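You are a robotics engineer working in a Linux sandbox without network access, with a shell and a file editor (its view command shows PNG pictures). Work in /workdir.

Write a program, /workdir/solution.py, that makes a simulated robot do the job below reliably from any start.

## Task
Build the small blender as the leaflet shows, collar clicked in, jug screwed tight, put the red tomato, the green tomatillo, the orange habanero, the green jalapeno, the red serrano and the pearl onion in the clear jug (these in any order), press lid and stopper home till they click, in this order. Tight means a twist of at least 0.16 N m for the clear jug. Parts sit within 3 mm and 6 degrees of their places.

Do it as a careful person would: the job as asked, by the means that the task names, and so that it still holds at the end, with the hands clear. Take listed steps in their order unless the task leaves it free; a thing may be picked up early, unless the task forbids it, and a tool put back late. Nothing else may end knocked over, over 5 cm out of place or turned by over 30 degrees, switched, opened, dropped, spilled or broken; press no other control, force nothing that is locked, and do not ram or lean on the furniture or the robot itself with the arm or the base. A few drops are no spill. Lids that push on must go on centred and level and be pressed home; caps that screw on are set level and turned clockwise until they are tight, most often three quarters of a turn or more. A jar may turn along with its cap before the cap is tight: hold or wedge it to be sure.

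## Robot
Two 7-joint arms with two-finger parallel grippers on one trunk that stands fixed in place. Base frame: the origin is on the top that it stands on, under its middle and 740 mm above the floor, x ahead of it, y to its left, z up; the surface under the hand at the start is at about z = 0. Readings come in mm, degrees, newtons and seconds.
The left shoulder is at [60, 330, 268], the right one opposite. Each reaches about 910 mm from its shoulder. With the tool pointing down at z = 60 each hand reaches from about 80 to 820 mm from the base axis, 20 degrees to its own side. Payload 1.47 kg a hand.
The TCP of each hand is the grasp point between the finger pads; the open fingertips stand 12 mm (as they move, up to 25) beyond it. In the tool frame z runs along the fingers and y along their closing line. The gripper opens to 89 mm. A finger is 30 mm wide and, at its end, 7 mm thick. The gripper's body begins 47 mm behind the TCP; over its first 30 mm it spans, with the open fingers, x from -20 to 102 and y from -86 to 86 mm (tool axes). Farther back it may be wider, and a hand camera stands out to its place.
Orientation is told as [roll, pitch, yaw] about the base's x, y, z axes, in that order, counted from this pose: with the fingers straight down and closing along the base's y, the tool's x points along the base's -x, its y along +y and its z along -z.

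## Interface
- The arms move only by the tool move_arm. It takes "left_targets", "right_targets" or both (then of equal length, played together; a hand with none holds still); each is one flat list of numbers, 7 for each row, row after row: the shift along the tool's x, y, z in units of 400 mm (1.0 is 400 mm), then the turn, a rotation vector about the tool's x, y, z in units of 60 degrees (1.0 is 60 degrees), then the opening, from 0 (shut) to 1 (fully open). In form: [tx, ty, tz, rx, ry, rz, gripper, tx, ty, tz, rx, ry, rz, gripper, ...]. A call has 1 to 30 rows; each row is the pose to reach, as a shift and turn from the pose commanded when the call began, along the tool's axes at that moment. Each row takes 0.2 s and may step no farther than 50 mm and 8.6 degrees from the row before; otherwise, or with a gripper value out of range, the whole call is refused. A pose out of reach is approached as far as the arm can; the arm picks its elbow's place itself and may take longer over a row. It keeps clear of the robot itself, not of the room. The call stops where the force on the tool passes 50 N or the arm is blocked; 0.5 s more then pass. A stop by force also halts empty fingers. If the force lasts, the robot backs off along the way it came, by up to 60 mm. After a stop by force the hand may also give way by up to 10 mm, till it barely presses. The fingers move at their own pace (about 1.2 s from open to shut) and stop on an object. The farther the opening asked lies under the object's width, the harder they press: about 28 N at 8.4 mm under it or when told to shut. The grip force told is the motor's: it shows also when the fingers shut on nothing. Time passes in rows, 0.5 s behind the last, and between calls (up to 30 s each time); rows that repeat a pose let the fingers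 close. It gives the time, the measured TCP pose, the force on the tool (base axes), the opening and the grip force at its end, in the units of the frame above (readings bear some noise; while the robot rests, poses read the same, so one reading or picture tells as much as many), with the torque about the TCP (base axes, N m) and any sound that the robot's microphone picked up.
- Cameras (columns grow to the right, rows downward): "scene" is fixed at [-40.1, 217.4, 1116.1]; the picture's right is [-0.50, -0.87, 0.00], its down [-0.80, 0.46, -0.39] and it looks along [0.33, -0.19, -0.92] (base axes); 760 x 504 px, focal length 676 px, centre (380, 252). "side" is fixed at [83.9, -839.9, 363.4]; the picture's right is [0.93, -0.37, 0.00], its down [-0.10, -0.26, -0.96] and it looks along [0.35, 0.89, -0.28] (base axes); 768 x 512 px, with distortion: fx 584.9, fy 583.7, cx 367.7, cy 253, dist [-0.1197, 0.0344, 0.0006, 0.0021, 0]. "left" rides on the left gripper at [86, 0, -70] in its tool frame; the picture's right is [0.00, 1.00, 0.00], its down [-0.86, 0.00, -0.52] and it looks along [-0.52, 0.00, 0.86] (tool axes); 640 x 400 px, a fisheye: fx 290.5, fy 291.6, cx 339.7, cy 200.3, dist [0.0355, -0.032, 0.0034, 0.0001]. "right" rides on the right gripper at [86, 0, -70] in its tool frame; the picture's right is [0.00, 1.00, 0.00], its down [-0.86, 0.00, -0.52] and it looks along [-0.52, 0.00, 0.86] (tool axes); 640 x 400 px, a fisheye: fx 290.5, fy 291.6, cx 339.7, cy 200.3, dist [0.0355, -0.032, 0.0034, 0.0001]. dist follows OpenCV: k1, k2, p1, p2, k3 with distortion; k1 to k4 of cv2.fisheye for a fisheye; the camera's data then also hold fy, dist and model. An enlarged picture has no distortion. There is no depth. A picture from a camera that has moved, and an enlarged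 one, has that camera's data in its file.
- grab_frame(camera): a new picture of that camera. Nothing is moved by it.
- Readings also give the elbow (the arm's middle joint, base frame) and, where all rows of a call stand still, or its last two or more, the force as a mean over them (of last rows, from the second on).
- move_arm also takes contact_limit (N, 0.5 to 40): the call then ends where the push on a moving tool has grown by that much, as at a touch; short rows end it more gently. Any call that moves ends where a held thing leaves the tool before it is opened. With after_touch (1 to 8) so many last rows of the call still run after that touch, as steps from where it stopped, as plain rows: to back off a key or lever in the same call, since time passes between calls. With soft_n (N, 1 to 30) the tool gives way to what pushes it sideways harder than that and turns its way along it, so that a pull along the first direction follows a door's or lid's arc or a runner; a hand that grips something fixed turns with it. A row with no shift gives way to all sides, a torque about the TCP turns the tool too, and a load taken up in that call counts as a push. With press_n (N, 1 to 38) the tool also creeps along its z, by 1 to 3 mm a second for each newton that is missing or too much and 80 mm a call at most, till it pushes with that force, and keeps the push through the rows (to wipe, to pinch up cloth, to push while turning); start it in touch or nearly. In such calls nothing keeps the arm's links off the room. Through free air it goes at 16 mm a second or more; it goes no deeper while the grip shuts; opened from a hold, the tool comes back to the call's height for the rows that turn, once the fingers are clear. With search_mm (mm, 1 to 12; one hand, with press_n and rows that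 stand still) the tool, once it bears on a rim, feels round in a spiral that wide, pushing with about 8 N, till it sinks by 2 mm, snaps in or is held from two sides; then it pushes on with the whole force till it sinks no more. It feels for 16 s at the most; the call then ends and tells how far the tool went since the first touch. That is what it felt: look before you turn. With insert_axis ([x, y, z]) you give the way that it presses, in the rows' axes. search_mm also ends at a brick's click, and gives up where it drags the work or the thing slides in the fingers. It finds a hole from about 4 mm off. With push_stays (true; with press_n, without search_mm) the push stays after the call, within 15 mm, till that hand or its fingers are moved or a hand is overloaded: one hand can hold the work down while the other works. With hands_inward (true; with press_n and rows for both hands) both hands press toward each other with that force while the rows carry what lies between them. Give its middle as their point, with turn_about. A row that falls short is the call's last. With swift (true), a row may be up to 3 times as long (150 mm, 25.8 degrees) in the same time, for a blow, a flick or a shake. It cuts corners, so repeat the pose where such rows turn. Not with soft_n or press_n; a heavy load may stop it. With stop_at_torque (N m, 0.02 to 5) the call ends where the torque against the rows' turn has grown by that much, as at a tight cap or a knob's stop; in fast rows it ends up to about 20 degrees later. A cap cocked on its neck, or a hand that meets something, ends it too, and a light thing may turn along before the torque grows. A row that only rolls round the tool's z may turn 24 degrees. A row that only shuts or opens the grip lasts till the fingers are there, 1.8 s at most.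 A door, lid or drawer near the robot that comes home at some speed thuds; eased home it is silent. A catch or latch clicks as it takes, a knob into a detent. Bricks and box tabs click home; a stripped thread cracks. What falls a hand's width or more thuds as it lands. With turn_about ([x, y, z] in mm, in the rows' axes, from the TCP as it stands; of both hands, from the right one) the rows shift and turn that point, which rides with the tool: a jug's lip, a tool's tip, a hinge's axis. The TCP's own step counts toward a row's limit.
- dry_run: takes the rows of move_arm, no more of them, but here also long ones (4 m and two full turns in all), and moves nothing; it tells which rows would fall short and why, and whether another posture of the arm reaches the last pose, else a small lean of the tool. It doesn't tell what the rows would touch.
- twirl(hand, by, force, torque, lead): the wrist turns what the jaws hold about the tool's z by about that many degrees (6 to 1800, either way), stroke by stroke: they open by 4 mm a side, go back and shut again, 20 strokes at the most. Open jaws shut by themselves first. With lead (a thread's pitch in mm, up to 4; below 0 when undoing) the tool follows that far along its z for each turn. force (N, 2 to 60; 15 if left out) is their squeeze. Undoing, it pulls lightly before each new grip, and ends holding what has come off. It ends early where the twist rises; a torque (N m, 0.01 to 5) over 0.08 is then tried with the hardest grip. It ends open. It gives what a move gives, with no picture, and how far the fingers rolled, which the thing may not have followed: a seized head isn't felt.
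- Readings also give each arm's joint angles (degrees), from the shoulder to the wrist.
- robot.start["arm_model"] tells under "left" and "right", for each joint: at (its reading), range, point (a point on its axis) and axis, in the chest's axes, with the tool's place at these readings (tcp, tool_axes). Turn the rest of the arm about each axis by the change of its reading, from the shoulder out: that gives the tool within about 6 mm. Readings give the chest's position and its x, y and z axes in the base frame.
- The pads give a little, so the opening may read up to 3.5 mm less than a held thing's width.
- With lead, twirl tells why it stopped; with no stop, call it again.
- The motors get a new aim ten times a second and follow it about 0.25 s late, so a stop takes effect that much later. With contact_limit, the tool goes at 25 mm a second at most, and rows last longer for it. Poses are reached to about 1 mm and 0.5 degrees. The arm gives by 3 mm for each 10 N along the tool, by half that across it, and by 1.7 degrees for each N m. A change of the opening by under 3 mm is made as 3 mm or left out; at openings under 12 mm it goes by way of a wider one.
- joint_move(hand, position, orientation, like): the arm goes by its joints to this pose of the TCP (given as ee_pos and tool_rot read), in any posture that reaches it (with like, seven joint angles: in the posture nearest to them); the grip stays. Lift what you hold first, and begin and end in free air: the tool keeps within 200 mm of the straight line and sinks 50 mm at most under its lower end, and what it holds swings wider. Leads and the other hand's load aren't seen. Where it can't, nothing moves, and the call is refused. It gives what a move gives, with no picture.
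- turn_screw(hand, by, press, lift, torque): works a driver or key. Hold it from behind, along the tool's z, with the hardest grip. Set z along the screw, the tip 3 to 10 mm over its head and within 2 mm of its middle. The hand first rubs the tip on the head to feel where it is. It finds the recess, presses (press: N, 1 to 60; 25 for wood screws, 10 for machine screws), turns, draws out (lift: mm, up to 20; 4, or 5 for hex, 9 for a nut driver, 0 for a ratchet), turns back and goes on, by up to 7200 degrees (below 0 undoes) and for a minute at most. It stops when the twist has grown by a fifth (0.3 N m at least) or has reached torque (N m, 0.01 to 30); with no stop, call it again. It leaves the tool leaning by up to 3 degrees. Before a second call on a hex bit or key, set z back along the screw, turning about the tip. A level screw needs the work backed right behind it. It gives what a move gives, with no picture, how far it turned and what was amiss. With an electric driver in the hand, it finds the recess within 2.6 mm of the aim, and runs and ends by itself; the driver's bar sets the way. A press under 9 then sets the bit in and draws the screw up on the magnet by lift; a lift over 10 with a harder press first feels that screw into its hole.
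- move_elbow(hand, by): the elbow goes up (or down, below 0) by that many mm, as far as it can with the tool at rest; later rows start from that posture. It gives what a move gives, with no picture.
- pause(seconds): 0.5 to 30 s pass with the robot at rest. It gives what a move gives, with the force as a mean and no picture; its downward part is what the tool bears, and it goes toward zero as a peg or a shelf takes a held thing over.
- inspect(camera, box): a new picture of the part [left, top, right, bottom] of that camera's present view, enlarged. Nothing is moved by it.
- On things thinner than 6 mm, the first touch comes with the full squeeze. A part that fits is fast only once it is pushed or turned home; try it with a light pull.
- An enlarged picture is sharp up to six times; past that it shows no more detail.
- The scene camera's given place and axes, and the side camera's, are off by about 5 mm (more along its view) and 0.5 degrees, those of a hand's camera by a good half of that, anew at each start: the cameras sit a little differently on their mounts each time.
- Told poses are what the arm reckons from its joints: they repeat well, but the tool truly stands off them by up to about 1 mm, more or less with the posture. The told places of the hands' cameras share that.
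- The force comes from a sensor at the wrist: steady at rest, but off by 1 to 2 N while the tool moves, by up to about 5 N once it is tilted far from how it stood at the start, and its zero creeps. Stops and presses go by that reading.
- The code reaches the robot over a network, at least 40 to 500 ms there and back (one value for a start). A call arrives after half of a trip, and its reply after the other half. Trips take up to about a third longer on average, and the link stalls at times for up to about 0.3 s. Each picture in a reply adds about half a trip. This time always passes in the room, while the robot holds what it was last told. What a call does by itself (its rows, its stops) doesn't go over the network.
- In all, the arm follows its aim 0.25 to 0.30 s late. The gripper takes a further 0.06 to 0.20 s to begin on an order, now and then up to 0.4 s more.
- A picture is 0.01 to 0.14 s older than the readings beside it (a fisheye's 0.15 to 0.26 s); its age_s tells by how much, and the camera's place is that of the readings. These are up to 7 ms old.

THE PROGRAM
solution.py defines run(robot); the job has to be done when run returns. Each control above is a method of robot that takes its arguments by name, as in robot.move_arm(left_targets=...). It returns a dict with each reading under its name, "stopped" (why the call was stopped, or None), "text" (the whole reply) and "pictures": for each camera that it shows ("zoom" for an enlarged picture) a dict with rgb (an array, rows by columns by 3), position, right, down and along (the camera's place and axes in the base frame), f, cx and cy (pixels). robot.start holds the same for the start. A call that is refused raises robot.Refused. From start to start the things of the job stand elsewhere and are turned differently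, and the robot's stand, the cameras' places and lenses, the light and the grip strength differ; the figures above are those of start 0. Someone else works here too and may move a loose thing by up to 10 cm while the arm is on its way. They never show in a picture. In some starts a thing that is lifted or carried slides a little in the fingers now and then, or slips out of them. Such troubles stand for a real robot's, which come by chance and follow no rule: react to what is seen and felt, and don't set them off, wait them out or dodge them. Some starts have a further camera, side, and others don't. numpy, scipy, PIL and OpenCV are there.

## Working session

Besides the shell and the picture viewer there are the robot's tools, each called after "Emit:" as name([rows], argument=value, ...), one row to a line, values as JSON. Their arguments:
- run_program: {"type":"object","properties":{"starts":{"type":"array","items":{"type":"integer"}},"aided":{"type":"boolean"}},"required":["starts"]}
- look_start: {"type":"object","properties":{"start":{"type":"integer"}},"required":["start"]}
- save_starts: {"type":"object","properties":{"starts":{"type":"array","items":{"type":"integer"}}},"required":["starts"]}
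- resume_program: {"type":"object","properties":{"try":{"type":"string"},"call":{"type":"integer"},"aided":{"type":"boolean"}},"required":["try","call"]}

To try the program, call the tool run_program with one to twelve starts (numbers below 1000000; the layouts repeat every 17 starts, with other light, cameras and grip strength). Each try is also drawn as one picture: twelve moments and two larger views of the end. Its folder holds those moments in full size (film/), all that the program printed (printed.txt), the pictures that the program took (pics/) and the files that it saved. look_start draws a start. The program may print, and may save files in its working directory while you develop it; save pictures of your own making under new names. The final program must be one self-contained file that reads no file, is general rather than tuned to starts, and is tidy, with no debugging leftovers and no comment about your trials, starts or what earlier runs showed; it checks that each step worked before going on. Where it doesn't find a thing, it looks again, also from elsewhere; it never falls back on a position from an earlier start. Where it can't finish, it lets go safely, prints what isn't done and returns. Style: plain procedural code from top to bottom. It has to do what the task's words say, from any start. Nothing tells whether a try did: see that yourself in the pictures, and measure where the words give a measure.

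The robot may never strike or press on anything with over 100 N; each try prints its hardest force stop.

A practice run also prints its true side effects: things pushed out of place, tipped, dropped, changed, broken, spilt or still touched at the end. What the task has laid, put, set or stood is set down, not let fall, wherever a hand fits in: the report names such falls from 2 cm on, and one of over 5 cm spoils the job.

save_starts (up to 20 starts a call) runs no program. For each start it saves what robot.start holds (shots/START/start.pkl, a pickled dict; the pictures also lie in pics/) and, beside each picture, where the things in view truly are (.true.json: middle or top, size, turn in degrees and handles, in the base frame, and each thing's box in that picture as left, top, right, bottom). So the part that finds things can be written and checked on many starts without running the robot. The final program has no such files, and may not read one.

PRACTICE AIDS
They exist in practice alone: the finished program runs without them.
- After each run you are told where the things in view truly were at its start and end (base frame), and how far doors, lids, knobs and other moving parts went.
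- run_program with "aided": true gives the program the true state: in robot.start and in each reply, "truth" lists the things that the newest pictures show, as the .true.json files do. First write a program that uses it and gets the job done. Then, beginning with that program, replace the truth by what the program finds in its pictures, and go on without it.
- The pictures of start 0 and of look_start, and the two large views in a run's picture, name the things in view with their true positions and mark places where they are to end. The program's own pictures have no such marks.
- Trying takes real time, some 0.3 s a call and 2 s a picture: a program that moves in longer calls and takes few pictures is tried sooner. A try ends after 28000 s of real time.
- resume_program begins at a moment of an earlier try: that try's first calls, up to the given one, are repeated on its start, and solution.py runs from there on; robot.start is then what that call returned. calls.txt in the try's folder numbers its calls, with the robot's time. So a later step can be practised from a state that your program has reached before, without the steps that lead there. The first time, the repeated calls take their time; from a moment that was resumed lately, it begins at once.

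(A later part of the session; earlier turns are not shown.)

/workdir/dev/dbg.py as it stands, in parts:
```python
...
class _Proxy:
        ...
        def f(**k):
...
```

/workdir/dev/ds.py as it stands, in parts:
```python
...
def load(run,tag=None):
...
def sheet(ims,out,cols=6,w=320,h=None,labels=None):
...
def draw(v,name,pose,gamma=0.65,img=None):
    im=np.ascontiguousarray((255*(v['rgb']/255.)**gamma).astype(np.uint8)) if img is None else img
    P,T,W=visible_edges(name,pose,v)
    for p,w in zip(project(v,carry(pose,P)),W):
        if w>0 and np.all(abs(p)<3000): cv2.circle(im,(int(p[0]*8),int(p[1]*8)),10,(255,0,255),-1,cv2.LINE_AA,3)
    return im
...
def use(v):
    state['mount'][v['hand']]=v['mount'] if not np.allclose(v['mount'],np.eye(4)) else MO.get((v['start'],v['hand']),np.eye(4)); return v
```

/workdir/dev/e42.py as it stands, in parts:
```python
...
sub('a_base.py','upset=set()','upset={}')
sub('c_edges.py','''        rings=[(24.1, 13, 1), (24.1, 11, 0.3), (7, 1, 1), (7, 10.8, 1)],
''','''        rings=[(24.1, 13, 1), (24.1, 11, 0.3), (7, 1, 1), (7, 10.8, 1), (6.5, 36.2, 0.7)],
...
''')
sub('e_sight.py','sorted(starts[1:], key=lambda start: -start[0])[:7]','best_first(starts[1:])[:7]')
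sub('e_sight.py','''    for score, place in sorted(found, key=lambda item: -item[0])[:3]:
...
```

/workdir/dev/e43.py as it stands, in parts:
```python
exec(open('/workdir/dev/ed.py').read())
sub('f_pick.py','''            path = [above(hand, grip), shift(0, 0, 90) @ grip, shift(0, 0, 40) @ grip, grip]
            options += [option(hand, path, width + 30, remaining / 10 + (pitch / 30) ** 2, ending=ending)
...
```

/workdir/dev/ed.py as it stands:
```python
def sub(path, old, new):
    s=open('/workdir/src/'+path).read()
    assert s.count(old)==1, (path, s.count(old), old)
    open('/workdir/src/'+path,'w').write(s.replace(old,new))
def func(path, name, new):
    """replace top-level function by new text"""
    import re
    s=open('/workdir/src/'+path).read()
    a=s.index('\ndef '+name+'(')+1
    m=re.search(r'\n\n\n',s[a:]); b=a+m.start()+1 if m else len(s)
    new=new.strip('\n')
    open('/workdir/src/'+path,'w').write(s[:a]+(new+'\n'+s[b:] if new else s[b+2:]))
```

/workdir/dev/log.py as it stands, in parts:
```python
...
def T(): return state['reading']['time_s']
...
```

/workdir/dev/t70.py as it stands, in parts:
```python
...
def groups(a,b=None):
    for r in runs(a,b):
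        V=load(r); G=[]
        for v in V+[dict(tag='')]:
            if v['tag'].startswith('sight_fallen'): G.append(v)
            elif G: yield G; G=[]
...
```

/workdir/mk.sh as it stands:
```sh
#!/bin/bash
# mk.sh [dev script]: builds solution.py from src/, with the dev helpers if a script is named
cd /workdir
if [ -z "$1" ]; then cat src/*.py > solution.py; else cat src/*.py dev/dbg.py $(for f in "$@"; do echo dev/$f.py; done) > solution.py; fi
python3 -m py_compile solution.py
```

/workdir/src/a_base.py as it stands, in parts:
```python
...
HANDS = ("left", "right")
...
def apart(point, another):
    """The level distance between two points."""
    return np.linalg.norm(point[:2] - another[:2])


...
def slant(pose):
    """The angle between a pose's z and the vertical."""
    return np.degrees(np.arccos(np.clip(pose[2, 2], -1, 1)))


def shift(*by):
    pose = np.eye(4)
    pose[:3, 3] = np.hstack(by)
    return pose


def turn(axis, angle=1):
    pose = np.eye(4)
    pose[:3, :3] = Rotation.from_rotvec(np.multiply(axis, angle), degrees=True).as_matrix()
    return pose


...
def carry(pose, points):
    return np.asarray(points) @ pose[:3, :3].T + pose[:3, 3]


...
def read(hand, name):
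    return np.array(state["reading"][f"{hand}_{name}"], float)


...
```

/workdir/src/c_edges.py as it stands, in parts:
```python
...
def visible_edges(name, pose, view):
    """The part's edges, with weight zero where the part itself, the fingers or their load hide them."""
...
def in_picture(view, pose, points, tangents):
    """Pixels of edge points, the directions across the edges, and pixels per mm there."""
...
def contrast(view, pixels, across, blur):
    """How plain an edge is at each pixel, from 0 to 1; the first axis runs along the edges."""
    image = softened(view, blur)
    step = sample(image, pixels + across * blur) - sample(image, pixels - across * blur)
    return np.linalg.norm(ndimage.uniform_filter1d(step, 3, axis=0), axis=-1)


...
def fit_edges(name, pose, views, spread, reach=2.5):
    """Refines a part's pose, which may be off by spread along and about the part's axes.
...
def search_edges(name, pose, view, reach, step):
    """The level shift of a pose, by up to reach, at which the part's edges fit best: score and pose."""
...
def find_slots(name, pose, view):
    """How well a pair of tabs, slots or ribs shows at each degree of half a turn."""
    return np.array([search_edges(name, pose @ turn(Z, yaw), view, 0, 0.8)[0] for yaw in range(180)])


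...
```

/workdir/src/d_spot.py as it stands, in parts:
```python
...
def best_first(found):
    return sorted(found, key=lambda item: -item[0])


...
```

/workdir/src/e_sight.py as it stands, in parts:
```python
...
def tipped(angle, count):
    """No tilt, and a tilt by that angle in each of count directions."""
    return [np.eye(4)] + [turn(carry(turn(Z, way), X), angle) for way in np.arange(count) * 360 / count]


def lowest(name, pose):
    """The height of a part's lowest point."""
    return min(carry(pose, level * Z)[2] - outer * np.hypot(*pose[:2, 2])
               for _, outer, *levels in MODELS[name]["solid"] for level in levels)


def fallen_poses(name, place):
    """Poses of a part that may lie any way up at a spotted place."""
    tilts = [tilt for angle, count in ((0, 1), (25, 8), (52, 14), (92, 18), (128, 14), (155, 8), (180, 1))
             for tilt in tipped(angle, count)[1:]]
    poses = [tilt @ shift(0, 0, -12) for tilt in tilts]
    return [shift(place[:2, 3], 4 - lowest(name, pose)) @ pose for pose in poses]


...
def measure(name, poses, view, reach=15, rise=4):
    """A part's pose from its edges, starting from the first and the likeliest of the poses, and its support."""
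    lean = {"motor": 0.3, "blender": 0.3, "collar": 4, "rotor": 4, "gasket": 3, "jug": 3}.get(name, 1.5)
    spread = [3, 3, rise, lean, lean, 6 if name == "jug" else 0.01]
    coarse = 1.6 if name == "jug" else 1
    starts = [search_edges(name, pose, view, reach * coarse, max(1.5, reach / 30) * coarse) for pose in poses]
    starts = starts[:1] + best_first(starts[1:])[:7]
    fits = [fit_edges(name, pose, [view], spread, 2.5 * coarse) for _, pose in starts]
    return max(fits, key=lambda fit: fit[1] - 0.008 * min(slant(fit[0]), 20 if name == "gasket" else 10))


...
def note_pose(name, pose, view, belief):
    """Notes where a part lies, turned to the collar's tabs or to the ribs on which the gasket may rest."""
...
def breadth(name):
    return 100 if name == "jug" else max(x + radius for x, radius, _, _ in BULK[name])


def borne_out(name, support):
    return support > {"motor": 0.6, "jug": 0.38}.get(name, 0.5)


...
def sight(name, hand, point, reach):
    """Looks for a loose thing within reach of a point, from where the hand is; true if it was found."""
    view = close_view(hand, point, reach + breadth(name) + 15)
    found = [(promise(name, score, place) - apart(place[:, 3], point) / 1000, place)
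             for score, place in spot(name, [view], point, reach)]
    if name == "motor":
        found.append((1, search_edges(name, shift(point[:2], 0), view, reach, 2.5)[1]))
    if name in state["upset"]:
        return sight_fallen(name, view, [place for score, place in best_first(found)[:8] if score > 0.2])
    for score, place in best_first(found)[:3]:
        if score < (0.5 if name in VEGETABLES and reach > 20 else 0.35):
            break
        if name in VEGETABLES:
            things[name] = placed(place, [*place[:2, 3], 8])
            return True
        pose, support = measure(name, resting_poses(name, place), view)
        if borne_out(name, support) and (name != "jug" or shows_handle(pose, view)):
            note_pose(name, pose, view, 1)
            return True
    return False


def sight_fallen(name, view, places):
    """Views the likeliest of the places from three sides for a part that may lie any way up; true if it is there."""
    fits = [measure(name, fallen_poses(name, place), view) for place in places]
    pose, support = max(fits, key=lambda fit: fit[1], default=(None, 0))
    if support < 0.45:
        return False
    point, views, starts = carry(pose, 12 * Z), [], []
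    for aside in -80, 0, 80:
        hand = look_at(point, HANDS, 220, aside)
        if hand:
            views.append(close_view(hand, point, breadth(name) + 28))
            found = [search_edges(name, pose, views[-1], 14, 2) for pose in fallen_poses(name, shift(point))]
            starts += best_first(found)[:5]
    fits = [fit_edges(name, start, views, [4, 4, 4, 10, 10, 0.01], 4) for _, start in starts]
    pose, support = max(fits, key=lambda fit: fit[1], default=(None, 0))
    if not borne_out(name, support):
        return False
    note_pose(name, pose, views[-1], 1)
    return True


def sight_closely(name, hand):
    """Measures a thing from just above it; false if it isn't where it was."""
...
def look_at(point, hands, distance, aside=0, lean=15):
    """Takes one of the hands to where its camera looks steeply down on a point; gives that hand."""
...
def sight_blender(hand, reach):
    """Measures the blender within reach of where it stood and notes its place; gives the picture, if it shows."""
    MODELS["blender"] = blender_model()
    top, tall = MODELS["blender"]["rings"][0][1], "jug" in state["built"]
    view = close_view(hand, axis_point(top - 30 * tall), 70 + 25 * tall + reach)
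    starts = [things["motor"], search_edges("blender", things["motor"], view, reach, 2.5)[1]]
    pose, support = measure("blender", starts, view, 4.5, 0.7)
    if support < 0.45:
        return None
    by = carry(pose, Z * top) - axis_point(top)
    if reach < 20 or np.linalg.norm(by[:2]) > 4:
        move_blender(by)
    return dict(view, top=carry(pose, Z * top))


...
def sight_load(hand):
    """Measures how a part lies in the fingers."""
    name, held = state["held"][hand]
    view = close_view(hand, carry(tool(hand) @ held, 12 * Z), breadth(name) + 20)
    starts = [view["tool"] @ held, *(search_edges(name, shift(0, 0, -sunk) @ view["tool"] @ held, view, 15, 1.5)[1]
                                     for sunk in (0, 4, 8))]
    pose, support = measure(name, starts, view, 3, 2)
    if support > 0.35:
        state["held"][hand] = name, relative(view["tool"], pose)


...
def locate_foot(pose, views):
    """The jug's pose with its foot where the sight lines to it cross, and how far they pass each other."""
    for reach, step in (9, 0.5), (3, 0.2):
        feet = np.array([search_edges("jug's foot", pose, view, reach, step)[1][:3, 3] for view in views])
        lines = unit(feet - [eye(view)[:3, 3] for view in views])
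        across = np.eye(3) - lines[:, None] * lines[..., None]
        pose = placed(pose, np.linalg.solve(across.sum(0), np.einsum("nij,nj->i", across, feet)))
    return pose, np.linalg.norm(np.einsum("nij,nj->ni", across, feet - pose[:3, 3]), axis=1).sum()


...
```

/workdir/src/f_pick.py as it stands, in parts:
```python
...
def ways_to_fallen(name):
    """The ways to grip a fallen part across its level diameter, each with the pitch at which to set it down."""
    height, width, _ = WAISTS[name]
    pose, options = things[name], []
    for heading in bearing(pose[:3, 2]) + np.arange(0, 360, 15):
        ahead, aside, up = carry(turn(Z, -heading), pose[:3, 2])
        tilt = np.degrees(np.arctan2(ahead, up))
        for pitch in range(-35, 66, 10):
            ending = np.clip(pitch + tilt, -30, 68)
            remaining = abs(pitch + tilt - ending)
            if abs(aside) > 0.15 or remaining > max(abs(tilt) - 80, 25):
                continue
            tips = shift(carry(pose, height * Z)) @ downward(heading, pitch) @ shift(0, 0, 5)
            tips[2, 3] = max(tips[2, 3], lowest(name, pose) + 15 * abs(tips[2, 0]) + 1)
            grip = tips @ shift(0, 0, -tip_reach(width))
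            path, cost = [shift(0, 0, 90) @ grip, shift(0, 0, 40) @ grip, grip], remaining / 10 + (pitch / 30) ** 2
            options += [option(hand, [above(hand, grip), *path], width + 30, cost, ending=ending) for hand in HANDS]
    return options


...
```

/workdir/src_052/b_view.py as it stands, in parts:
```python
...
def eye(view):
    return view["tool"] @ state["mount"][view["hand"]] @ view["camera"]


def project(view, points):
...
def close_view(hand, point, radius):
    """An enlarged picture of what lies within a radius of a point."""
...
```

```bash
cd /workdir && cat > dev/t71.py <<'EOF'
__name__='x'
exec(open('/workdir/dev/t70.py').read())
ims=[]
for views in groups(54):
    v=views[-1]; n=v['tag'].split()[1]
    if (v['start'],v['no']) not in ((2,21),(2,25),(2,35),(2,59),(5,47),(5,72)): continue
    for v in views: use(v)
    t=v['raw'][n]; c=np.array(t['centre'],float); h={'collar':10,'rotor':18.5,'stopper':12}[n]
    fits=sorted((fit_edges(n,shift(c)@T@shift(0,0,-h),views,[4,4,4,10,10,0.01],4) for T in tipped(t['tilt'],36)[1:]),key=lambda f:-f[1])
    pose,sup=fits[0]
    print(v['start'],v['no'],round(slant(pose)),sup,carry(pose,h*Z)-c,lowest(n,pose),[round(float(fit_edges(n,pose,[u],[.01]*6,2.5)[1]),2) for u in views],[round(float(search_edges(n,pose,u,0,2)[0]),2) for u in views],[round(float(best_first([search_edges(n,p,u,14,2) for p in fallen_poses(n,shift(c))])[4][0]),2) for u in views])
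    if v['no'] in (21,47): ims+=[draw(u,n,pose,0.5) for u in views]
sheet(ims,'a.png',3,420)
EOF
OMP_NUM_THREADS=1 python3 dev/t71.py
```

```text
2 21 106 0.686034702628032 [ 0.42  0.17 -0.09] 0.2647148779783315 [0.66, 0.63, 0.71] [0.59, 0.56, 0.6] [0.48, 0.46, 0.51]
2 25 106 0.6833947447063721 [ 0.24  0.46 -0.03] 0.3234548745475472 [0.68, 0.63, 0.69] [0.56, 0.56, 0.58] [0.49, 0.48, 0.5]
2 35 106 0.6568831788863333 [0.32 0.17 0.22] 0.5728609815276364 [0.67, 0.65, 0.61] [0.55, 0.55, 0.55] [0.48, 0.48, 0.48]
2 59 106 0.6731831709558735 [0.26 0.23 0.22] 0.5814144301164532 [0.68, 0.61, 0.68] [0.56, 0.56, 0.56] [0.48, 0.5, 0.48]
5 47 59 0.5436653015523851 [-0.08  0.05  0.09] 8.622505365669843 [0.56, 0.6, 0.46] [0.57, 0.47, 0.27] [0.6, 0.53, 0.39]
5 72 59 0.58548990673659 [-0.18  0.07  0.5 ] 9.03192274828944 [0.69, 0.56, 0.47] [0.57, 0.48, 0.27] [0.6, 0.53, 0.38]
```

View /workdir/my/a.png

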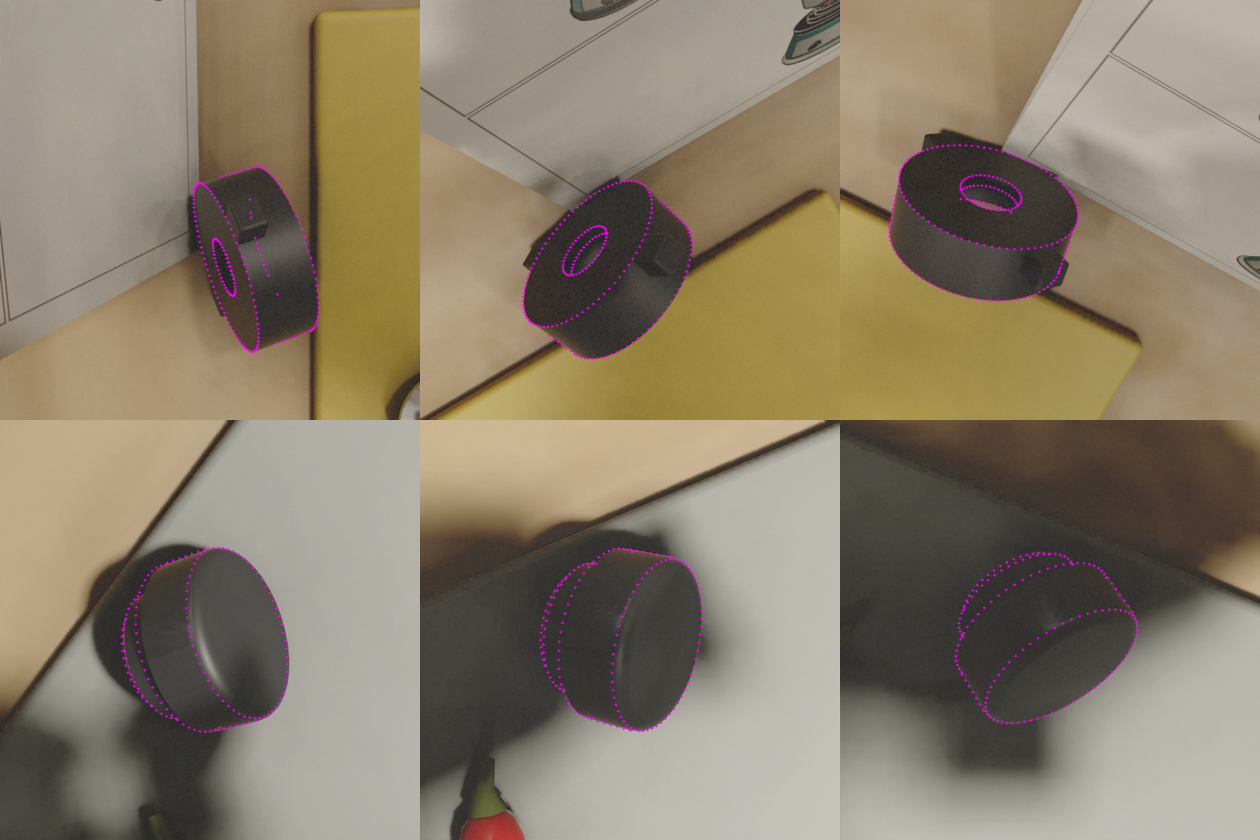

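```bash
cd /workdir && cat > dev/e44.py <<'EOF'
exec(open('/workdir/dev/ed.py').read())
func('c_edges.py','search_edges','''
def search_edges(name, pose, views, reach, step):
    """The level shift of a pose, by up to reach, at which the part's edges fit best: score and pose."""
    grid = np.arange(-reach, reach + step / 2, step)
    shifts, scores = np.stack(np.broadcast_arrays(grid[:, None], grid, 0), -1).reshape(-1, 3), 0
    for view in views:
        points, tangents, weights = visible_edges(name, pose, view)
        pixels, across, scale, inside = in_picture(view, pose, points, tangents)
        pixels = project(view, carry(pose, points)[:, None] + shifts)
        strength = contrast(view, pixels, across[:, None], max(1, round(0.5 * step * np.median(scale))))
        scores += (weights * inside) @ (strength / (strength + 0.2)) / (abs(weights) @ inside + 5)
    return scores.max(), shift(shifts[scores.argmax()]) @ pose
''')
sub('c_edges.py','search_edges(name, pose @ turn(Z, yaw), view, 0, 0.8)','search_edges(name, pose @ turn(Z, yaw), [view], 0, 0.8)')
E='e_sight.py'
sub(E,'search_edges(name, pose, view, reach * coarse,','search_edges(name, pose, [view], reach * coarse,')
sub(E,'shift(point[:2], 0), view, reach, 2.5)','shift(point[:2], 0), [view], reach, 2.5)')
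sub(E,'things["motor"], view, reach, 2.5)','things["motor"], [view], reach, 2.5)')
sub(E,'@ held, view, 15, 1.5)','@ held, [view], 15, 1.5)')
sub(E,'pose, view, reach, step)[1][:3, 3]','pose, [view], reach, step)[1][:3, 3]')
func(E,'fallen_poses','''
def fallen_poses(name, point, step, grounds):
    """Poses, about step degrees apart, of a part that may lie any way up at a point, on grounds of those heights."""
    poses = [tilt @ shift(0, 0, -12) for angle in np.arange(0, 181, step)
             for tilt in tipped(angle, int(360 / step * np.sin(np.radians(angle))) + 1)[1:]]
    return [shift(point[:2], ground - lowest(name, pose)) @ pose for pose in poses for ground in grounds]
''')
func(E,'sight_fallen','''
def sight_fallen(name, view, places):
    """Views the likeliest of the places from three sides for a part that may lie any way up; true if it is there."""
    fits = [measure(name, fallen_poses(name, place[:, 3], 22.5, [4]), view) for place in places]
    pose, support = max(fits, key=lambda fit: fit[1], default=(None, 0))
    if support < 0.45:
        return False
    point, views = carry(pose, 12 * Z), []
    for aside in -80, 0, 80:
        hand = look_at(point, HANDS, 220, aside)
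        if hand:
            views.append(close_view(hand, point, breadth(name) + 32))
    if len(views) < 2:
        return False
    starts = best_first(search_edges(name, pose, views, 22, 2) for pose in fallen_poses(name, point, 15, [0, 8]))
    fits = [fit_edges(name, start, views, [4, 4, 4, 10, 10, 0.01], 4) for _, start in starts[:16]]
    pose, support = max(fits, key=lambda fit: fit[1])
    if not borne_out(name, support):
        return False
    note_pose(name, pose, views[-1], 1)
    return True
''')
F='f_pick.py'
sub(F,'''        tilt = np.degrees(np.arctan2(ahead, up))
        for pitch in range(-35, 66, 10):
            ending = np.clip(pitch + tilt, -30, 68)
            remaining = abs(pitch + tilt - ending)
            if abs(aside) > 0.15 or remaining > max(abs(tilt) - 80, 25):
                continue
''','''        tilt = np.degrees(np.arctan2(ahead, up))
        for pitch in range(-35, 66, 10) if abs(aside) < 0.15 else ():
            ending = np.clip(pitch + tilt, -30, 68)
            cost = ((pitch + tilt - ending) / 15) ** 2 + (pitch / 30) ** 2
''')
sub(F,'''            path, cost = [shift(0, 0, 90) @ grip, shift(0, 0, 40) @ grip, grip], remaining / 10 + (pitch / 30) ** 2
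''','''            path = [shift(0, 0, 90) @ grip, shift(0, 0, 40) @ grip, grip]
''')
EOF
python3 dev/e44.py && cat > dev/t72.py <<'EOF'
__name__='x'
exec(open('/workdir/dev/t70.py').read())
import collections
def allgroups():
    if sys.argv[1]=='a':
        for views in groups(54):
            v=views[-1]; n=v['tag'].split()[1]
            if (v['start'],n)==(4,'rotor') and v['no']>28: continue
            for u in views: use(u)
            yield n,v['raw'][n],views,eye(views[0])[:3,3]+220*eye(views[0])[:3,2]
    else:
        D=pickle.load(open('/workdir/my/fallen.pkl','rb')); G=collections.defaultdict(list)
        for v in D:
            n=v['name']
            if not v['tag'].startswith('near') or v.get('model')=='fisheye' or v['start']==7: continue
            G[n,v['start']].append(v)
        for (n,s),views in sorted(G.items()):
            for u in views: use(u)
            yield n,views[-1]['t'],views,np.array(views[-1]['t']['centre'])+[9,-7,0]
for n,t,views,point in allgroups():
    v=views[-1]; c=np.array(t['centre'],float); t0=time.time()
    starts = best_first(search_edges(n, pose, views, 22, 2) for pose in fallen_poses(n, point, 15, [0, 8]))
    fits=[fit_edges(n,p,views,[4,4,4,10,10,0.01],4) for _,p in starts[:16]]; k=np.argmax([f[1] for f in fits]); first=min(i for i,f in enumerate(fits) if f[1]>fits[k][1]-0.03)
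    fits.sort(key=lambda f:-f[1])
    pose,sup=fits[0]; alt=[f for f in fits if f[0][:3,2]@pose[:3,2]<0.9][:1]
    e=carry(pose,Z*{'collar':10,'rotor':18.5,'stopper':12}[n])-c
    each=[round(float(fit_edges(n,pose,[u],[.01]*6,2.5)[1]),2) for u in views]
    there=apart(point,c)<30
    print(v['start'],v['no'],n,('ok   ' if abs(slant(pose)-t['tilt'])<10 and np.linalg.norm(e)<4 else 'WRONG') if there else 'no   ',t['tilt'],'->',round(slant(pose)),round(sup,2),each,'rank',first,'low',round(lowest(n,pose),1),f'{time.time()-t0:.0f}s',flush=True)
EOF
(OMP_NUM_THREADS=1 python3 dev/t72.py a > my/a.txt 2>&1 &  OMP_NUM_THREADS=1 python3 dev/t72.py b > my/b.txt 2>&1; wait); cat my/a.txt my/b.txt
```

```text
Still running in the background as job /tmp/bash_jobs.1000/40be7e0cfe3c (pid 6095).
```

```bash
cd /workdir && cat my/a.txt my/b.txt
```

```text
1 29 collar no    90 -> 78 0.35 [0.08, 0.48, 0.51] rank 0 low -0.2 27s
1 33 collar no    90 -> 77 0.4 [0.15, 0.06, 0.77] rank 1 low -0.3 26s
1 37 collar no    90 -> 90 0.4 [0.75, 0.12, 0.14] rank 0 low 0.6 24s
1 41 collar no    90 -> 102 0.3 [0.32, 0.19, 0.4] rank 4 low 14.4 25s
1 54 collar no    90 -> 95 0.54 [0.74, 0.13, 0.62] rank 2 low 6.1 28s
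1 61 collar no    90 -> 96 0.54 [0.75, 0.15, 0.7] rank 6 low -5.0 28s
1 68 collar no    90 -> 96 0.53 [0.71, 0.15, 0.61] rank 4 low -4.9 27s
1 75 collar no    90 -> 84 0.55 [0.62, 0.03, 0.7] rank 1 low -5.8 27s
1 79 collar no    90 -> 91 0.45 [0.75, 0.17, 0.25] rank 1 low -5.4 27s
1 83 collar no    90 -> 95 0.42 [0.2, 0.7, 0.32] rank 4 low -8.3 28s
1 93 collar no    90 -> 78 0.34 [0.08, 0.53, 0.48] rank 0 low 3.7 28s
1 97 collar no    90 -> 78 0.37 [0.09, 0.08, 0.73] rank 0 low -0.9 33s
1 103 collar no    90 -> 104 0.38 [0.19, 0.16, 0.63] rank 13 low -0.4 29s
1 116 collar no    90 -> 79 0.45 [0.14, 0.73, 0.51] rank 3 low 8.6 35s
1 124 rotor ok    0 -> 0 0.9 [0.86, 0.89, 0.89] rank 0 low 8.3 26s
1 134 stopper ok    0 -> 3 0.76 [0.82, 0.69, 0.71] rank 1 low 8.6 22s
2 21 collar ok    107 -> 106 0.69 [0.67, 0.63, 0.71] rank 0 low 0.3 29s
2 25 collar ok    107 -> 106 0.69 [0.68, 0.64, 0.68] rank 0 low 0.4 31s
2 35 collar ok    107 -> 106 0.65 [0.67, 0.65, 0.61] rank 0 low 0.6 33s
2 39 collar no    107 -> 88 0.32 [0.61, 0.16, 0.19] rank 9 low 5.7 36s
2 44 collar no    107 -> 78 0.42 [0.22, 0.2, 0.69] rank 2 low -2.4 34s
2 48 collar no    107 -> 63 0.31 [0.51, 0.19, 0.21] rank 0 low 0.4 36s
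2 59 collar ok    107 -> 106 0.67 [0.66, 0.62, 0.69] rank 0 low 0.6 33s
2 63 collar no    107 -> 88 0.45 [0.37, 0.14, 0.74] rank 0 low -0.0 31s
2 67 collar no    107 -> 91 0.3 [0.1, 0.62, 0.11] rank 7 low 7.1 35s
2 74 rotor ok    30 -> 30 0.87 [0.85, 0.86, 0.85] rank 0 low 8.7 27s
2 83 stopper ok    0 -> 2 0.88 [0.92, 0.87, 0.79] rank 1 low 8.1 26s
3 23 collar ok    180 -> 180 0.83 [0.81, 0.74, 0.87] rank 0 low 7.9 28s
3 27 collar ok    90 -> 90 0.77 [0.83, 0.67, 0.73] rank 0 low 8.2 31s
3 31 collar ok    0 -> 0 0.93 [0.9, 0.93, 0.93] rank 0 low 8.0 35s
3 40 rotor ok    30 -> 30 0.75 [0.75, 0.73, 0.74] rank 0 low 8.1 29s
3 49 stopper ok    0 -> 2 0.8 [0.65, 0.86, 0.83] rank 1 low 8.4 23s
4 21 collar ok    90 -> 90 0.75 [0.79, 0.8, 0.64] rank 0 low 8.3 35s
4 28 rotor ok    0 -> 0 0.87 [0.9, 0.89, 0.79] rank 0 low 9.0 30s
4 63 stopper ok    61 -> 59 0.63 [0.78, 0.74, 0.46] rank 0 low 8.0 24s
4 67 stopper ok    0 -> 2 0.86 [0.83, 0.86, 0.83] rank 0 low 8.0 24s
4 72 stopper ok    0 -> 1 0.85 [0.86, 0.84, 0.79] rank 0 low 8.0 20s
5 29 collar ok    0 -> 0 0.68 [0.58, 0.6, 0.84] rank 0 low -1.0 28s
5 38 rotor ok    30 -> 30 0.85 [0.82, 0.87, 0.83] rank 0 low 7.1 28s
5 47 stopper WRONG 61 -> 20 0.41 [0.41, 0.49, 0.31] rank 0 low 6.7 24s
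5 51 stopper WRONG 61 -> 23 0.43 [0.49, 0.49, 0.3] rank 8 low 8.1 23s
2 23 collar ok    90 -> 90 0.8 [0.71, 0.74, 0.87] rank 0 low -0.8 26s
3 23 collar ok    180 -> 180 0.8 [0.77, 0.73, 0.79] rank 0 low 0.7 26s
4 27 collar ok    90 -> 90 0.67 [0.49, 0.58, 0.82] rank 0 low 0.3 26s
5 27 collar ok    180 -> 180 0.79 [0.8, 0.76, 0.76] rank 0 low 7.8 26s
6 23 collar ok    90 -> 90 0.87 [0.83, 0.85, 0.9] rank 0 low 7.9 26s
8 29 collar ok    0 -> 0 0.89 [0.87, 0.88, 0.88] rank 0 low 7.1 28s
9 31 collar ok    180 -> 180 0.81 [0.77, 0.81, 0.78] rank 0 low -0.3 28s
10 23 collar ok    90 -> 90 0.83 [0.86, 0.76, 0.84] rank 0 low 7.7 27s
11 31 collar ok    180 -> 180 0.6 [0.51, 0.62, 0.65] rank 3 low -0.5 28s
1 45 rotor ok    0 -> 0 0.85 [0.8, 0.87, 0.8] rank 0 low 0.9 26s
2 36 rotor ok    128 -> 124 0.57 [0.5, 0.59, 0.6] rank 0 low -1.7 28s
3 32 rotor ok    52 -> 52 0.73 [0.81, 0.63, 0.74] rank 0 low -0.3 29s
5 36 rotor ok    128 -> 128 0.59 [0.66, 0.55, 0.55] rank 0 low -0.8 28s
6 40 rotor ok    0 -> 0 0.84 [0.8, 0.83, 0.81] rank 0 low 0.9 34s
8 38 rotor ok    128 -> 128 0.58 [0.41, 0.72, 0.61] rank 0 low -1.0 27s
9 40 rotor ok    128 -> 131 0.62 [0.65, 0.6, 0.59] rank 1 low -2.3 25s
10 32 rotor ok    52 -> 52 0.72 [0.76, 0.71, 0.66] rank 0 low 0.1 27s
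11 46 rotor ok    130 -> 131 0.67 [0.69, 0.66, 0.63] rank 0 low 6.8 26s
12 29 rotor ok    52 -> 45 0.5 [0.62, 0.49, 0.35] rank 1 low 1.5 26s
1 65 stopper ok    45 -> 44 0.67 [0.68, 0.67, 0.64] rank 0 low 8.7 23s
2 55 stopper ok    0 -> 2 0.75 [0.8, 0.61, 0.75] rank 0 low 7.5 27s
3 49 stopper ok    180 -> 180 0.83 [0.78, 0.88, 0.82] rank 0 low 2.1 33s
4 58 stopper ok    95 -> 94 0.32 [0.19, 0.18, 0.62] rank 9 low 0.7 30s
5 54 stopper WRONG 180 -> 79 0.39 [0.48, 0.5, 0.17] rank 2 low 26.2 34s
8 55 stopper ok    180 -> 179 0.8 [0.77, 0.78, 0.88] rank 0 low 2.0 25s
10 49 stopper ok    0 -> 2 0.8 [0.64, 0.88, 0.81] rank 0 low -0.1 32s
11 55 stopper ok    95 -> 96 0.64 [0.73, 0.64, 0.52] rank 3 low 7.2 29s
12 42 stopper ok    180 -> 180 0.8 [0.72, 0.88, 0.78] rank 0 low 1.9 29s
```

```bash
cd /workdir && kill -- -$(cat /tmp/bash_jobs.1000/40be7e0cfe3c/pid) 2>/dev/null; cat > dev/e45.py <<'EOF'
exec(open('/workdir/dev/ed.py').read())
E='e_sight.py'
sub(E,'''for _, start in starts[:16]]
    pose, support = max(fits, key=lambda fit: fit[1])
    if not borne_out(name, support):
''','''for _, start in starts[:16]]
    pose, support = max(fits, key=lambda fit: fit[1])
    if support < 0.45 or any(fit_edges(name, pose, [view], [0.01] * 6)[1] < 0.3 for view in views):
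''')
sub(E,'views, 22, 2) for pose in fallen_poses(name, point, 15, [0, 8]))','views, 20, 2) for pose in fallen_poses(name, point, 15, [0, 8]))')
EOF
python3 dev/e45.py; ./mk.sh log f2
```

```text
(no output)
```

Emit:
run_program(starts=[2,4,8,9,10,11], aided=true)

```text
start 2: the program ran to its end; ended at 775 s after 358 calls; force stops 0; side effects: none; picture: runs/055_start2/film.png
truly, at the start (base frame, mm): teal motor unit middle [319.0, -125.0, 52.0], turned -70.0 degrees; steel rotor middle [382.0, 153.0, 27.0], turned -86.0 degrees; red gasket middle [224.0, 132.0, 18.0], turned -90.0 degrees; black jug collar middle [417.0, 61.0, 18.0], turned 84.0 degrees; clear jug middle [230.0, 275.0, 43.0], turned 90.0 degrees; red tomato middle [204.0, -608.0, 26.0], turned -146.0 degrees; mini jug top [187.0, 254.0, 50.0], turned 90.0 degrees; green tomatillo middle [275.0, -615.0, 23.0], turned -146.0 degrees; orange habanero middle [210.0, -538.0, 23.0], turned -146.0 degrees; green jalapeno middle [217.0, -458.0, 16.0], turned -88.0 degrees; red serrano middle [289.0, -464.0, 14.0], turned -107.0 degrees; pearl onion middle [281.0, -545.0, 24.0], turned 174.0 degrees; teal jug lid middle [389.0, -590.0, 22.0], turned -6.0 degrees; black lid stopper middle [382.0, -459.0, 20.0], turned -6.0 degrees; blender leaflet middle [566.0, -129.0, 133.0], turned -91.0 degrees; yellow prep board middle [306.0, 147.0, 10.0], turned -90.0 degrees
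truly, at the end (base frame, mm): teal motor unit middle [319.0, -125.0, 52.0], turned -70.0 degrees; steel rotor middle [384.0, 158.0, 27.0], turned -101.0 degrees; red gasket middle [227.0, 133.0, 18.0], turned -89.0 degrees; black jug collar middle [392.0, 53.0, 18.0], turned 121.0 degrees; clear jug middle [230.0, 277.0, 43.0], turned 92.0 degrees; red tomato middle [204.0, -608.0, 26.0], turned -146.0 degrees; mini jug top [187.0, 255.0, 51.0], turned 92.0 degrees; green tomatillo middle [275.0, -615.0, 23.0], turned -146.0 degrees; orange habanero middle [210.0, -538.0, 23.0], turned -146.0 degrees; green jalapeno middle [217.0, -458.0, 16.0], turned -88.0 degrees; red serrano middle [289.0, -464.0, 14.0], turned -107.0 degrees; pearl onion middle [281.0, -545.0, 24.0], turned 174.0 degrees; teal jug lid middle [389.0, -590.0, 22.0], turned -6.0 degrees; black lid stopper middle [376.0, -405.0, 20.0], turned 75.0 degrees; window handle middle [729.0, -543.0, 534.0], turned to 0.0 degrees (shut 0.0, open 90.0); striped tortilla cloth middle [280.0, 408.0, 18.0], its own corners [[386.0, 372.0, 4.0], [334.0, 452.0, 7.0], [232.0, 381.0, 8.0], [317.0, 404.0, 22.0]], 19% lying open
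truly, parts that move: window handle turns from 0 (shut) to 90 (open) degrees: 0 at the start, 0 to 0 on the way, 0 at the end

start 4: the program ran to its end; ended at 917 s after 410 calls; force stops 0; side effects: none; picture: runs/055_start4/film.png
truly, at the start (base frame, mm): teal motor unit middle [324.0, 84.0, 52.0], turned -179.0 degrees; steel rotor middle [437.0, 295.0, 27.0], turned -40.0 degrees; red gasket middle [288.0, 330.0, 18.0], turned -90.0 degrees; black jug collar middle [318.0, 247.0, 18.0], turned -109.0 degrees; clear jug middle [431.0, 444.0, 44.0], turned 2.0 degrees; red tomato middle [476.0, -370.0, 26.0], turned -17.0 degrees; mini jug top [408.0, 487.0, 50.0], turned 2.0 degrees; green tomatillo middle [437.0, -309.0, 23.0], turned -17.0 degrees; orange habanero middle [418.0, -408.0, 23.0], turned -17.0 degrees; green jalapeno middle [351.0, -452.0, 16.0], turned 41.0 degrees; red serrano middle [311.0, -393.0, 14.0], turned 22.0 degrees; pearl onion middle [379.0, -349.0, 24.0], turned -57.0 degrees; teal jug lid middle [347.0, -236.0, 22.0], turned 123.0 degrees; black lid stopper middle [248.0, -324.0, 20.0], turned 123.0 degrees; yellow prep board middle [370.0, 345.0, 10.0], turned -90.0 degrees; blender leaflet middle [628.0, 102.0, 133.0], turned -91.0 degrees
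truly, at the end (base frame, mm): teal motor unit middle [324.0, 84.0, 52.0], turned -179.0 degrees; steel rotor middle [419.0, 214.0, 26.0], turned 125.0 degrees; red gasket middle [288.0, 331.0, 18.0], turned -90.0 degrees; black jug collar middle [324.0, 255.0, 24.0], turned -80.0 degrees; clear jug middle [431.0, 445.0, 45.0], turned 2.0 degrees; red tomato middle [476.0, -370.0, 26.0], turned -17.0 degrees; mini jug top [409.0, 488.0, 51.0], turned 2.0 degrees; green tomatillo middle [437.0, -309.0, 23.0], turned -17.0 degrees; orange habanero middle [418.0, -408.0, 23.0], turned -17.0 degrees; green jalapeno middle [351.0, -452.0, 16.0], turned 41.0 degrees; red serrano middle [311.0, -393.0, 14.0], turned 22.0 degrees; pearl onion middle [379.0, -349.0, 24.0], turned -57.0 degrees; teal jug lid middle [347.0, -236.0, 22.0], turned 123.0 degrees; black lid stopper middle [256.0, -350.0, 20.0], turned 12.0 degrees; striped tortilla cloth middle [330.0, 608.0, 18.0], its own corners [[436.0, 572.0, 4.0], [384.0, 652.0, 7.0], [282.0, 581.0, 8.0], [367.0, 604.0, 22.0]], 19% lying open; grey prep board middle [337.0, -332.0, 4.0], turned 123.0 degrees
truly, parts that move: window handle turns from 0 (shut) to 90 (open) degrees: 0 at the start, 0 to 0 on the way, 0 at the end

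start 8: the program ran to its end; ended at 820 s after 405 calls; force stops 0; side effects: none; picture: runs/055_start8/film.png
truly, at the start (base frame, mm): teal motor unit middle [328.0, -173.0, 52.0], turned -68.0 degrees; steel rotor middle [203.0, 158.0, 27.0], turned 20.0 degrees; red gasket middle [230.0, 78.0, 18.0], turned -89.0 degrees; black jug collar middle [232.0, 1.0, 18.0], turned -89.0 degrees; clear jug middle [430.0, 152.0, 44.0], turned 176.0 degrees; red tomato middle [269.0, -441.0, 26.0], turned 106.0 degrees; mini jug top [448.0, 107.0, 50.0], turned 176.0 degrees; green tomatillo middle [240.0, -507.0, 23.0], turned 106.0 degrees; orange habanero middle [332.0, -469.0, 23.0], turned 106.0 degrees; green jalapeno middle [406.0, -500.0, 16.0], turned 164.0 degrees; red serrano middle [379.0, -566.0, 14.0], turned 145.0 degrees; pearl onion middle [304.0, -534.0, 24.0], turned 66.0 degrees; teal jug lid middle [228.0, -622.0, 22.0], turned -114.0 degrees; black lid stopper middle [355.0, -657.0, 20.0], turned -114.0 degrees; grey prep board middle [313.0, -578.0, 4.0], turned -114.0 degrees; yellow prep board middle [312.0, 94.0, 10.0], turned -89.0 degrees
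truly, at the end (base frame, mm): teal motor unit middle [328.0, -173.0, 52.0], turned -68.0 degrees; steel rotor middle [234.0, 168.0, 27.0], turned 80.0 degrees; red gasket middle [230.0, 78.0, 18.0], turned -89.0 degrees; black jug collar middle [235.0, 1.0, 18.0], turned 117.0 degrees; clear jug middle [430.0, 152.0, 44.0], turned 175.0 degrees; red tomato middle [269.0, -441.0, 26.0], turned 106.0 degrees; mini jug top [448.0, 107.0, 50.0], turned 175.0 degrees; green tomatillo middle [240.0, -507.0, 23.0], turned 106.0 degrees; orange habanero middle [332.0, -469.0, 23.0], turned 106.0 degrees; green jalapeno middle [406.0, -500.0, 16.0], turned 164.0 degrees; red serrano middle [379.0, -566.0, 14.0], turned 145.0 degrees; pearl onion middle [304.0, -534.0, 24.0], turned 66.0 degrees; teal jug lid middle [228.0, -622.0, 22.0], turned -114.0 degrees; black lid stopper middle [356.0, -656.0, 20.0], turned 175.0 degrees; grey prep board middle [313.0, -578.0, 4.0], turned -114.0 degrees; window handle middle [729.0, -593.0, 534.0], turned to 0.0 degrees (shut 0.0, open 90.0)
truly, parts that move: window handle turns from 0 (shut) to 90 (open) degrees: 0 at the start, 0 to 0 on the way, 0 at the end

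start 9: the program ran to its end; ended at 953 s after 421 calls; force stops 0; side effects: none; picture: runs/055_start9/film.png
truly, at the start (base frame, mm): teal motor unit middle [302.0, -227.0, 52.0], turned -120.0 degrees; steel rotor middle [401.0, 39.0, 27.0], turned -14.0 degrees; red gasket middle [273.0, 50.0, 18.0], turned -88.0 degrees; black jug collar middle [275.0, -27.0, 18.0], turned -88.0 degrees; clear jug middle [352.0, 157.0, 44.0], turned -1.0 degrees; red tomato middle [426.0, -612.0, 26.0], turned 0.0 degrees; mini jug top [331.0, 201.0, 50.0], turned -1.0 degrees; green tomatillo middle [371.0, -565.0, 23.0], turned 0.0 degrees; orange habanero middle [382.0, -665.0, 23.0], turned 0.0 degrees; green jalapeno middle [331.0, -727.0, 16.0], turned 58.0 degrees; red serrano middle [275.0, -683.0, 14.0], turned 39.0 degrees; pearl onion middle [327.0, -620.0, 24.0], turned -40.0 degrees; teal jug lid middle [263.0, -522.0, 22.0], turned 140.0 degrees; black lid stopper middle [195.0, -635.0, 20.0], turned 140.0 degrees; yellow prep board middle [355.0, 67.0, 10.0], turned -88.0 degrees; blender leaflet middle [605.0, -240.0, 133.0], turned -91.0 degrees
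truly, at the end (base frame, mm): teal motor unit middle [302.0, -227.0, 52.0], turned -120.0 degrees; steel rotor middle [405.0, 42.0, 27.0], turned -119.0 degrees; red gasket middle [273.0, 50.0, 18.0], turned -88.0 degrees; black jug collar middle [275.0, -31.0, 18.0], turned 25.0 degrees; clear jug middle [350.0, 150.0, 45.0], turned -9.0 degrees; red tomato middle [426.0, -612.0, 26.0], turned 0.0 degrees; mini jug top [335.0, 196.0, 51.0], turned -9.0 degrees; green tomatillo middle [371.0, -565.0, 23.0], turned 0.0 degrees; orange habanero middle [382.0, -665.0, 23.0], turned 0.0 degrees; green jalapeno middle [331.0, -727.0, 16.0], turned 58.0 degrees; red serrano middle [275.0, -683.0, 14.0], turned 39.0 degrees; pearl onion middle [327.0, -620.0, 24.0], turned -40.0 degrees; teal jug lid middle [263.0, -522.0, 22.0], turned 140.0 degrees; black lid stopper middle [224.0, -588.0, 20.0], turned -80.0 degrees; grey prep board middle [282.0, -617.0, 4.0], turned 140.0 degrees; striped tortilla cloth middle [330.0, 308.0, 18.0], its own corners [[436.0, 272.0, 4.0], [384.0, 352.0, 7.0], [282.0, 281.0, 8.0], [367.0, 304.0, 22.0]], 19% lying open
truly, parts that move: window handle turns from 0 (shut) to 90 (open) degrees: 0 at the start, 0 to 0 on the way, 0 at the end

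start 10: the program ran to its end; ended at 2907 s after 1317 calls; force stops 0; side effects: salsa tomato broken; salsa tomatillo broken; picture: runs/055_start10/film.png
truly, at the start (base frame, mm): teal motor unit middle [400.0, -191.0, 52.0], turned 171.0 degrees; steel rotor middle [419.0, 71.0, 27.0], turned 109.0 degrees; red gasket middle [275.0, 120.0, 18.0], turned -88.0 degrees; black jug collar middle [278.0, 43.0, 18.0], turned -88.0 degrees; clear jug middle [436.0, 217.0, 44.0], turned -82.0 degrees; red tomato middle [304.0, -624.0, 26.0], turned -143.0 degrees; mini jug top [476.0, 245.0, 50.0], turned -82.0 degrees; green tomatillo middle [376.0, -627.0, 23.0], turned -143.0 degrees; orange habanero middle [307.0, -554.0, 23.0], turned -143.0 degrees; green jalapeno middle [310.0, -474.0, 16.0], turned -84.0 degrees; red serrano middle [381.0, -476.0, 14.0], turned -104.0 degrees; pearl onion middle [378.0, -557.0, 24.0], turned 177.0 degrees; teal jug lid middle [488.0, -596.0, 22.0], turned -3.0 degrees; black lid stopper middle [474.0, -465.0, 20.0], turned -3.0 degrees; blender leaflet middle [614.0, -122.0, 133.0], turned -89.0 degrees; yellow prep board middle [356.0, 138.0, 10.0], turned -88.0 degrees
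truly, at the end (base frame, mm): teal motor unit middle [400.0, -191.0, 52.0], turned 171.0 degrees; steel rotor middle [435.0, 15.0, 26.0], turned -86.0 degrees; red gasket middle [282.0, 121.0, 18.0], turned -89.0 degrees; black jug collar middle [316.0, 62.0, 18.0], turned -16.0 degrees; clear jug middle [440.0, 223.0, 44.0], turned -81.0 degrees; red tomato middle [305.0, -625.0, 26.0], turned -141.0 degrees; mini jug top [479.0, 251.0, 50.0], turned -81.0 degrees; green tomatillo middle [376.0, -627.0, 23.0], turned -142.0 degrees; orange habanero middle [307.0, -554.0, 23.0], turned -143.0 degrees; green jalapeno middle [310.0, -474.0, 16.0], turned -84.0 degrees; red serrano middle [381.0, -476.0, 14.0], turned -104.0 degrees; pearl onion middle [378.0, -557.0, 24.0], turned 177.0 degrees; teal jug lid middle [488.0, -596.0, 22.0], turned -3.0 degrees; black lid stopper middle [507.0, -314.0, 12.0], turned -90.0 degrees; blender leaflet middle [623.0, -122.0, 133.0], turned -90.0 degrees; grey prep board middle [416.0, -533.0, 4.0], turned -3.0 degrees
truly, parts that move: window handle turns from 0 (shut) to 90 (open) degrees: 0 at the start, 0 to 0 on the way, 0 at the end; window sash turns from 0 (shut) to 80 (open) degrees: 0 at the start, 0 to 0 on the way, 0 at the end

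start 11: the program ran to its end; ended at 1042 s after 392 calls; force stops 0; side effects: none; picture: runs/055_start11/film.png
truly, at the start (base frame, mm): teal motor unit middle [408.0, -264.0, 52.0], turned -68.0 degrees; steel rotor middle [334.0, 159.0, 27.0], turned -43.0 degrees; red gasket middle [282.0, 48.0, 18.0], turned -97.0 degrees; black jug collar middle [451.0, -57.0, 18.0], turned 40.0 degrees; clear jug middle [524.0, 160.0, 43.0], turned -20.0 degrees; red tomato middle [217.0, -727.0, 26.0], turned -112.0 degrees; mini jug top [520.0, 208.0, 50.0], turned -20.0 degrees; green tomatillo middle [280.0, -692.0, 23.0], turned -112.0 degrees; orange habanero middle [184.0, -665.0, 23.0], turned -112.0 degrees; green jalapeno middle [145.0, -595.0, 16.0], turned -54.0 degrees; red serrano middle [207.0, -560.0, 14.0], turned -73.0 degrees; pearl onion middle [246.0, -631.0, 24.0], turned -152.0 degrees; teal jug lid middle [360.0, -609.0, 22.0], turned 28.0 degrees; black lid stopper middle [282.0, -503.0, 20.0], turned 28.0 degrees; yellow prep board middle [365.0, 52.0, 10.0], turned -97.0 degrees; grey prep board middle [266.0, -591.0, 4.0], turned 28.0 degrees
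truly, at the end (base frame, mm): teal motor unit middle [408.0, -264.0, 52.0], turned -68.0 degrees; steel rotor middle [495.0, 35.0, 24.0], turned -72.0 degrees; red gasket middle [282.0, 48.0, 18.0], turned -97.0 degrees; black jug collar middle [470.0, -165.0, 10.0], turned -167.0 degrees; clear jug middle [523.0, 161.0, 43.0], turned -21.0 degrees; red tomato middle [217.0, -727.0, 26.0], turned -112.0 degrees; mini jug top [519.0, 209.0, 50.0], turned -21.0 degrees; green tomatillo middle [280.0, -692.0, 23.0], turned -112.0 degrees; orange habanero middle [184.0, -665.0, 23.0], turned -112.0 degrees; green jalapeno middle [145.0, -595.0, 16.0], turned -54.0 degrees; red serrano middle [207.0, -560.0, 14.0], turned -73.0 degrees; pearl onion middle [246.0, -631.0, 24.0], turned -152.0 degrees; teal jug lid middle [360.0, -609.0, 22.0], turned 28.0 degrees; black lid stopper middle [324.0, -467.0, 20.0], turned 134.0 degrees; grey prep board middle [266.0, -591.0, 4.0], turned 28.0 degrees; striped tortilla cloth middle [330.0, 308.0, 18.0], its own corners [[436.0, 272.0, 4.0], [385.0, 352.0, 7.0], [282.0, 281.0, 8.0], [368.0, 304.0, 22.0]], 19% lying open
truly, parts that move: window handle turns from 0 (shut) to 90 (open) degrees: 0 at the start, 0 to 0 on the way, 0 at the end
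```

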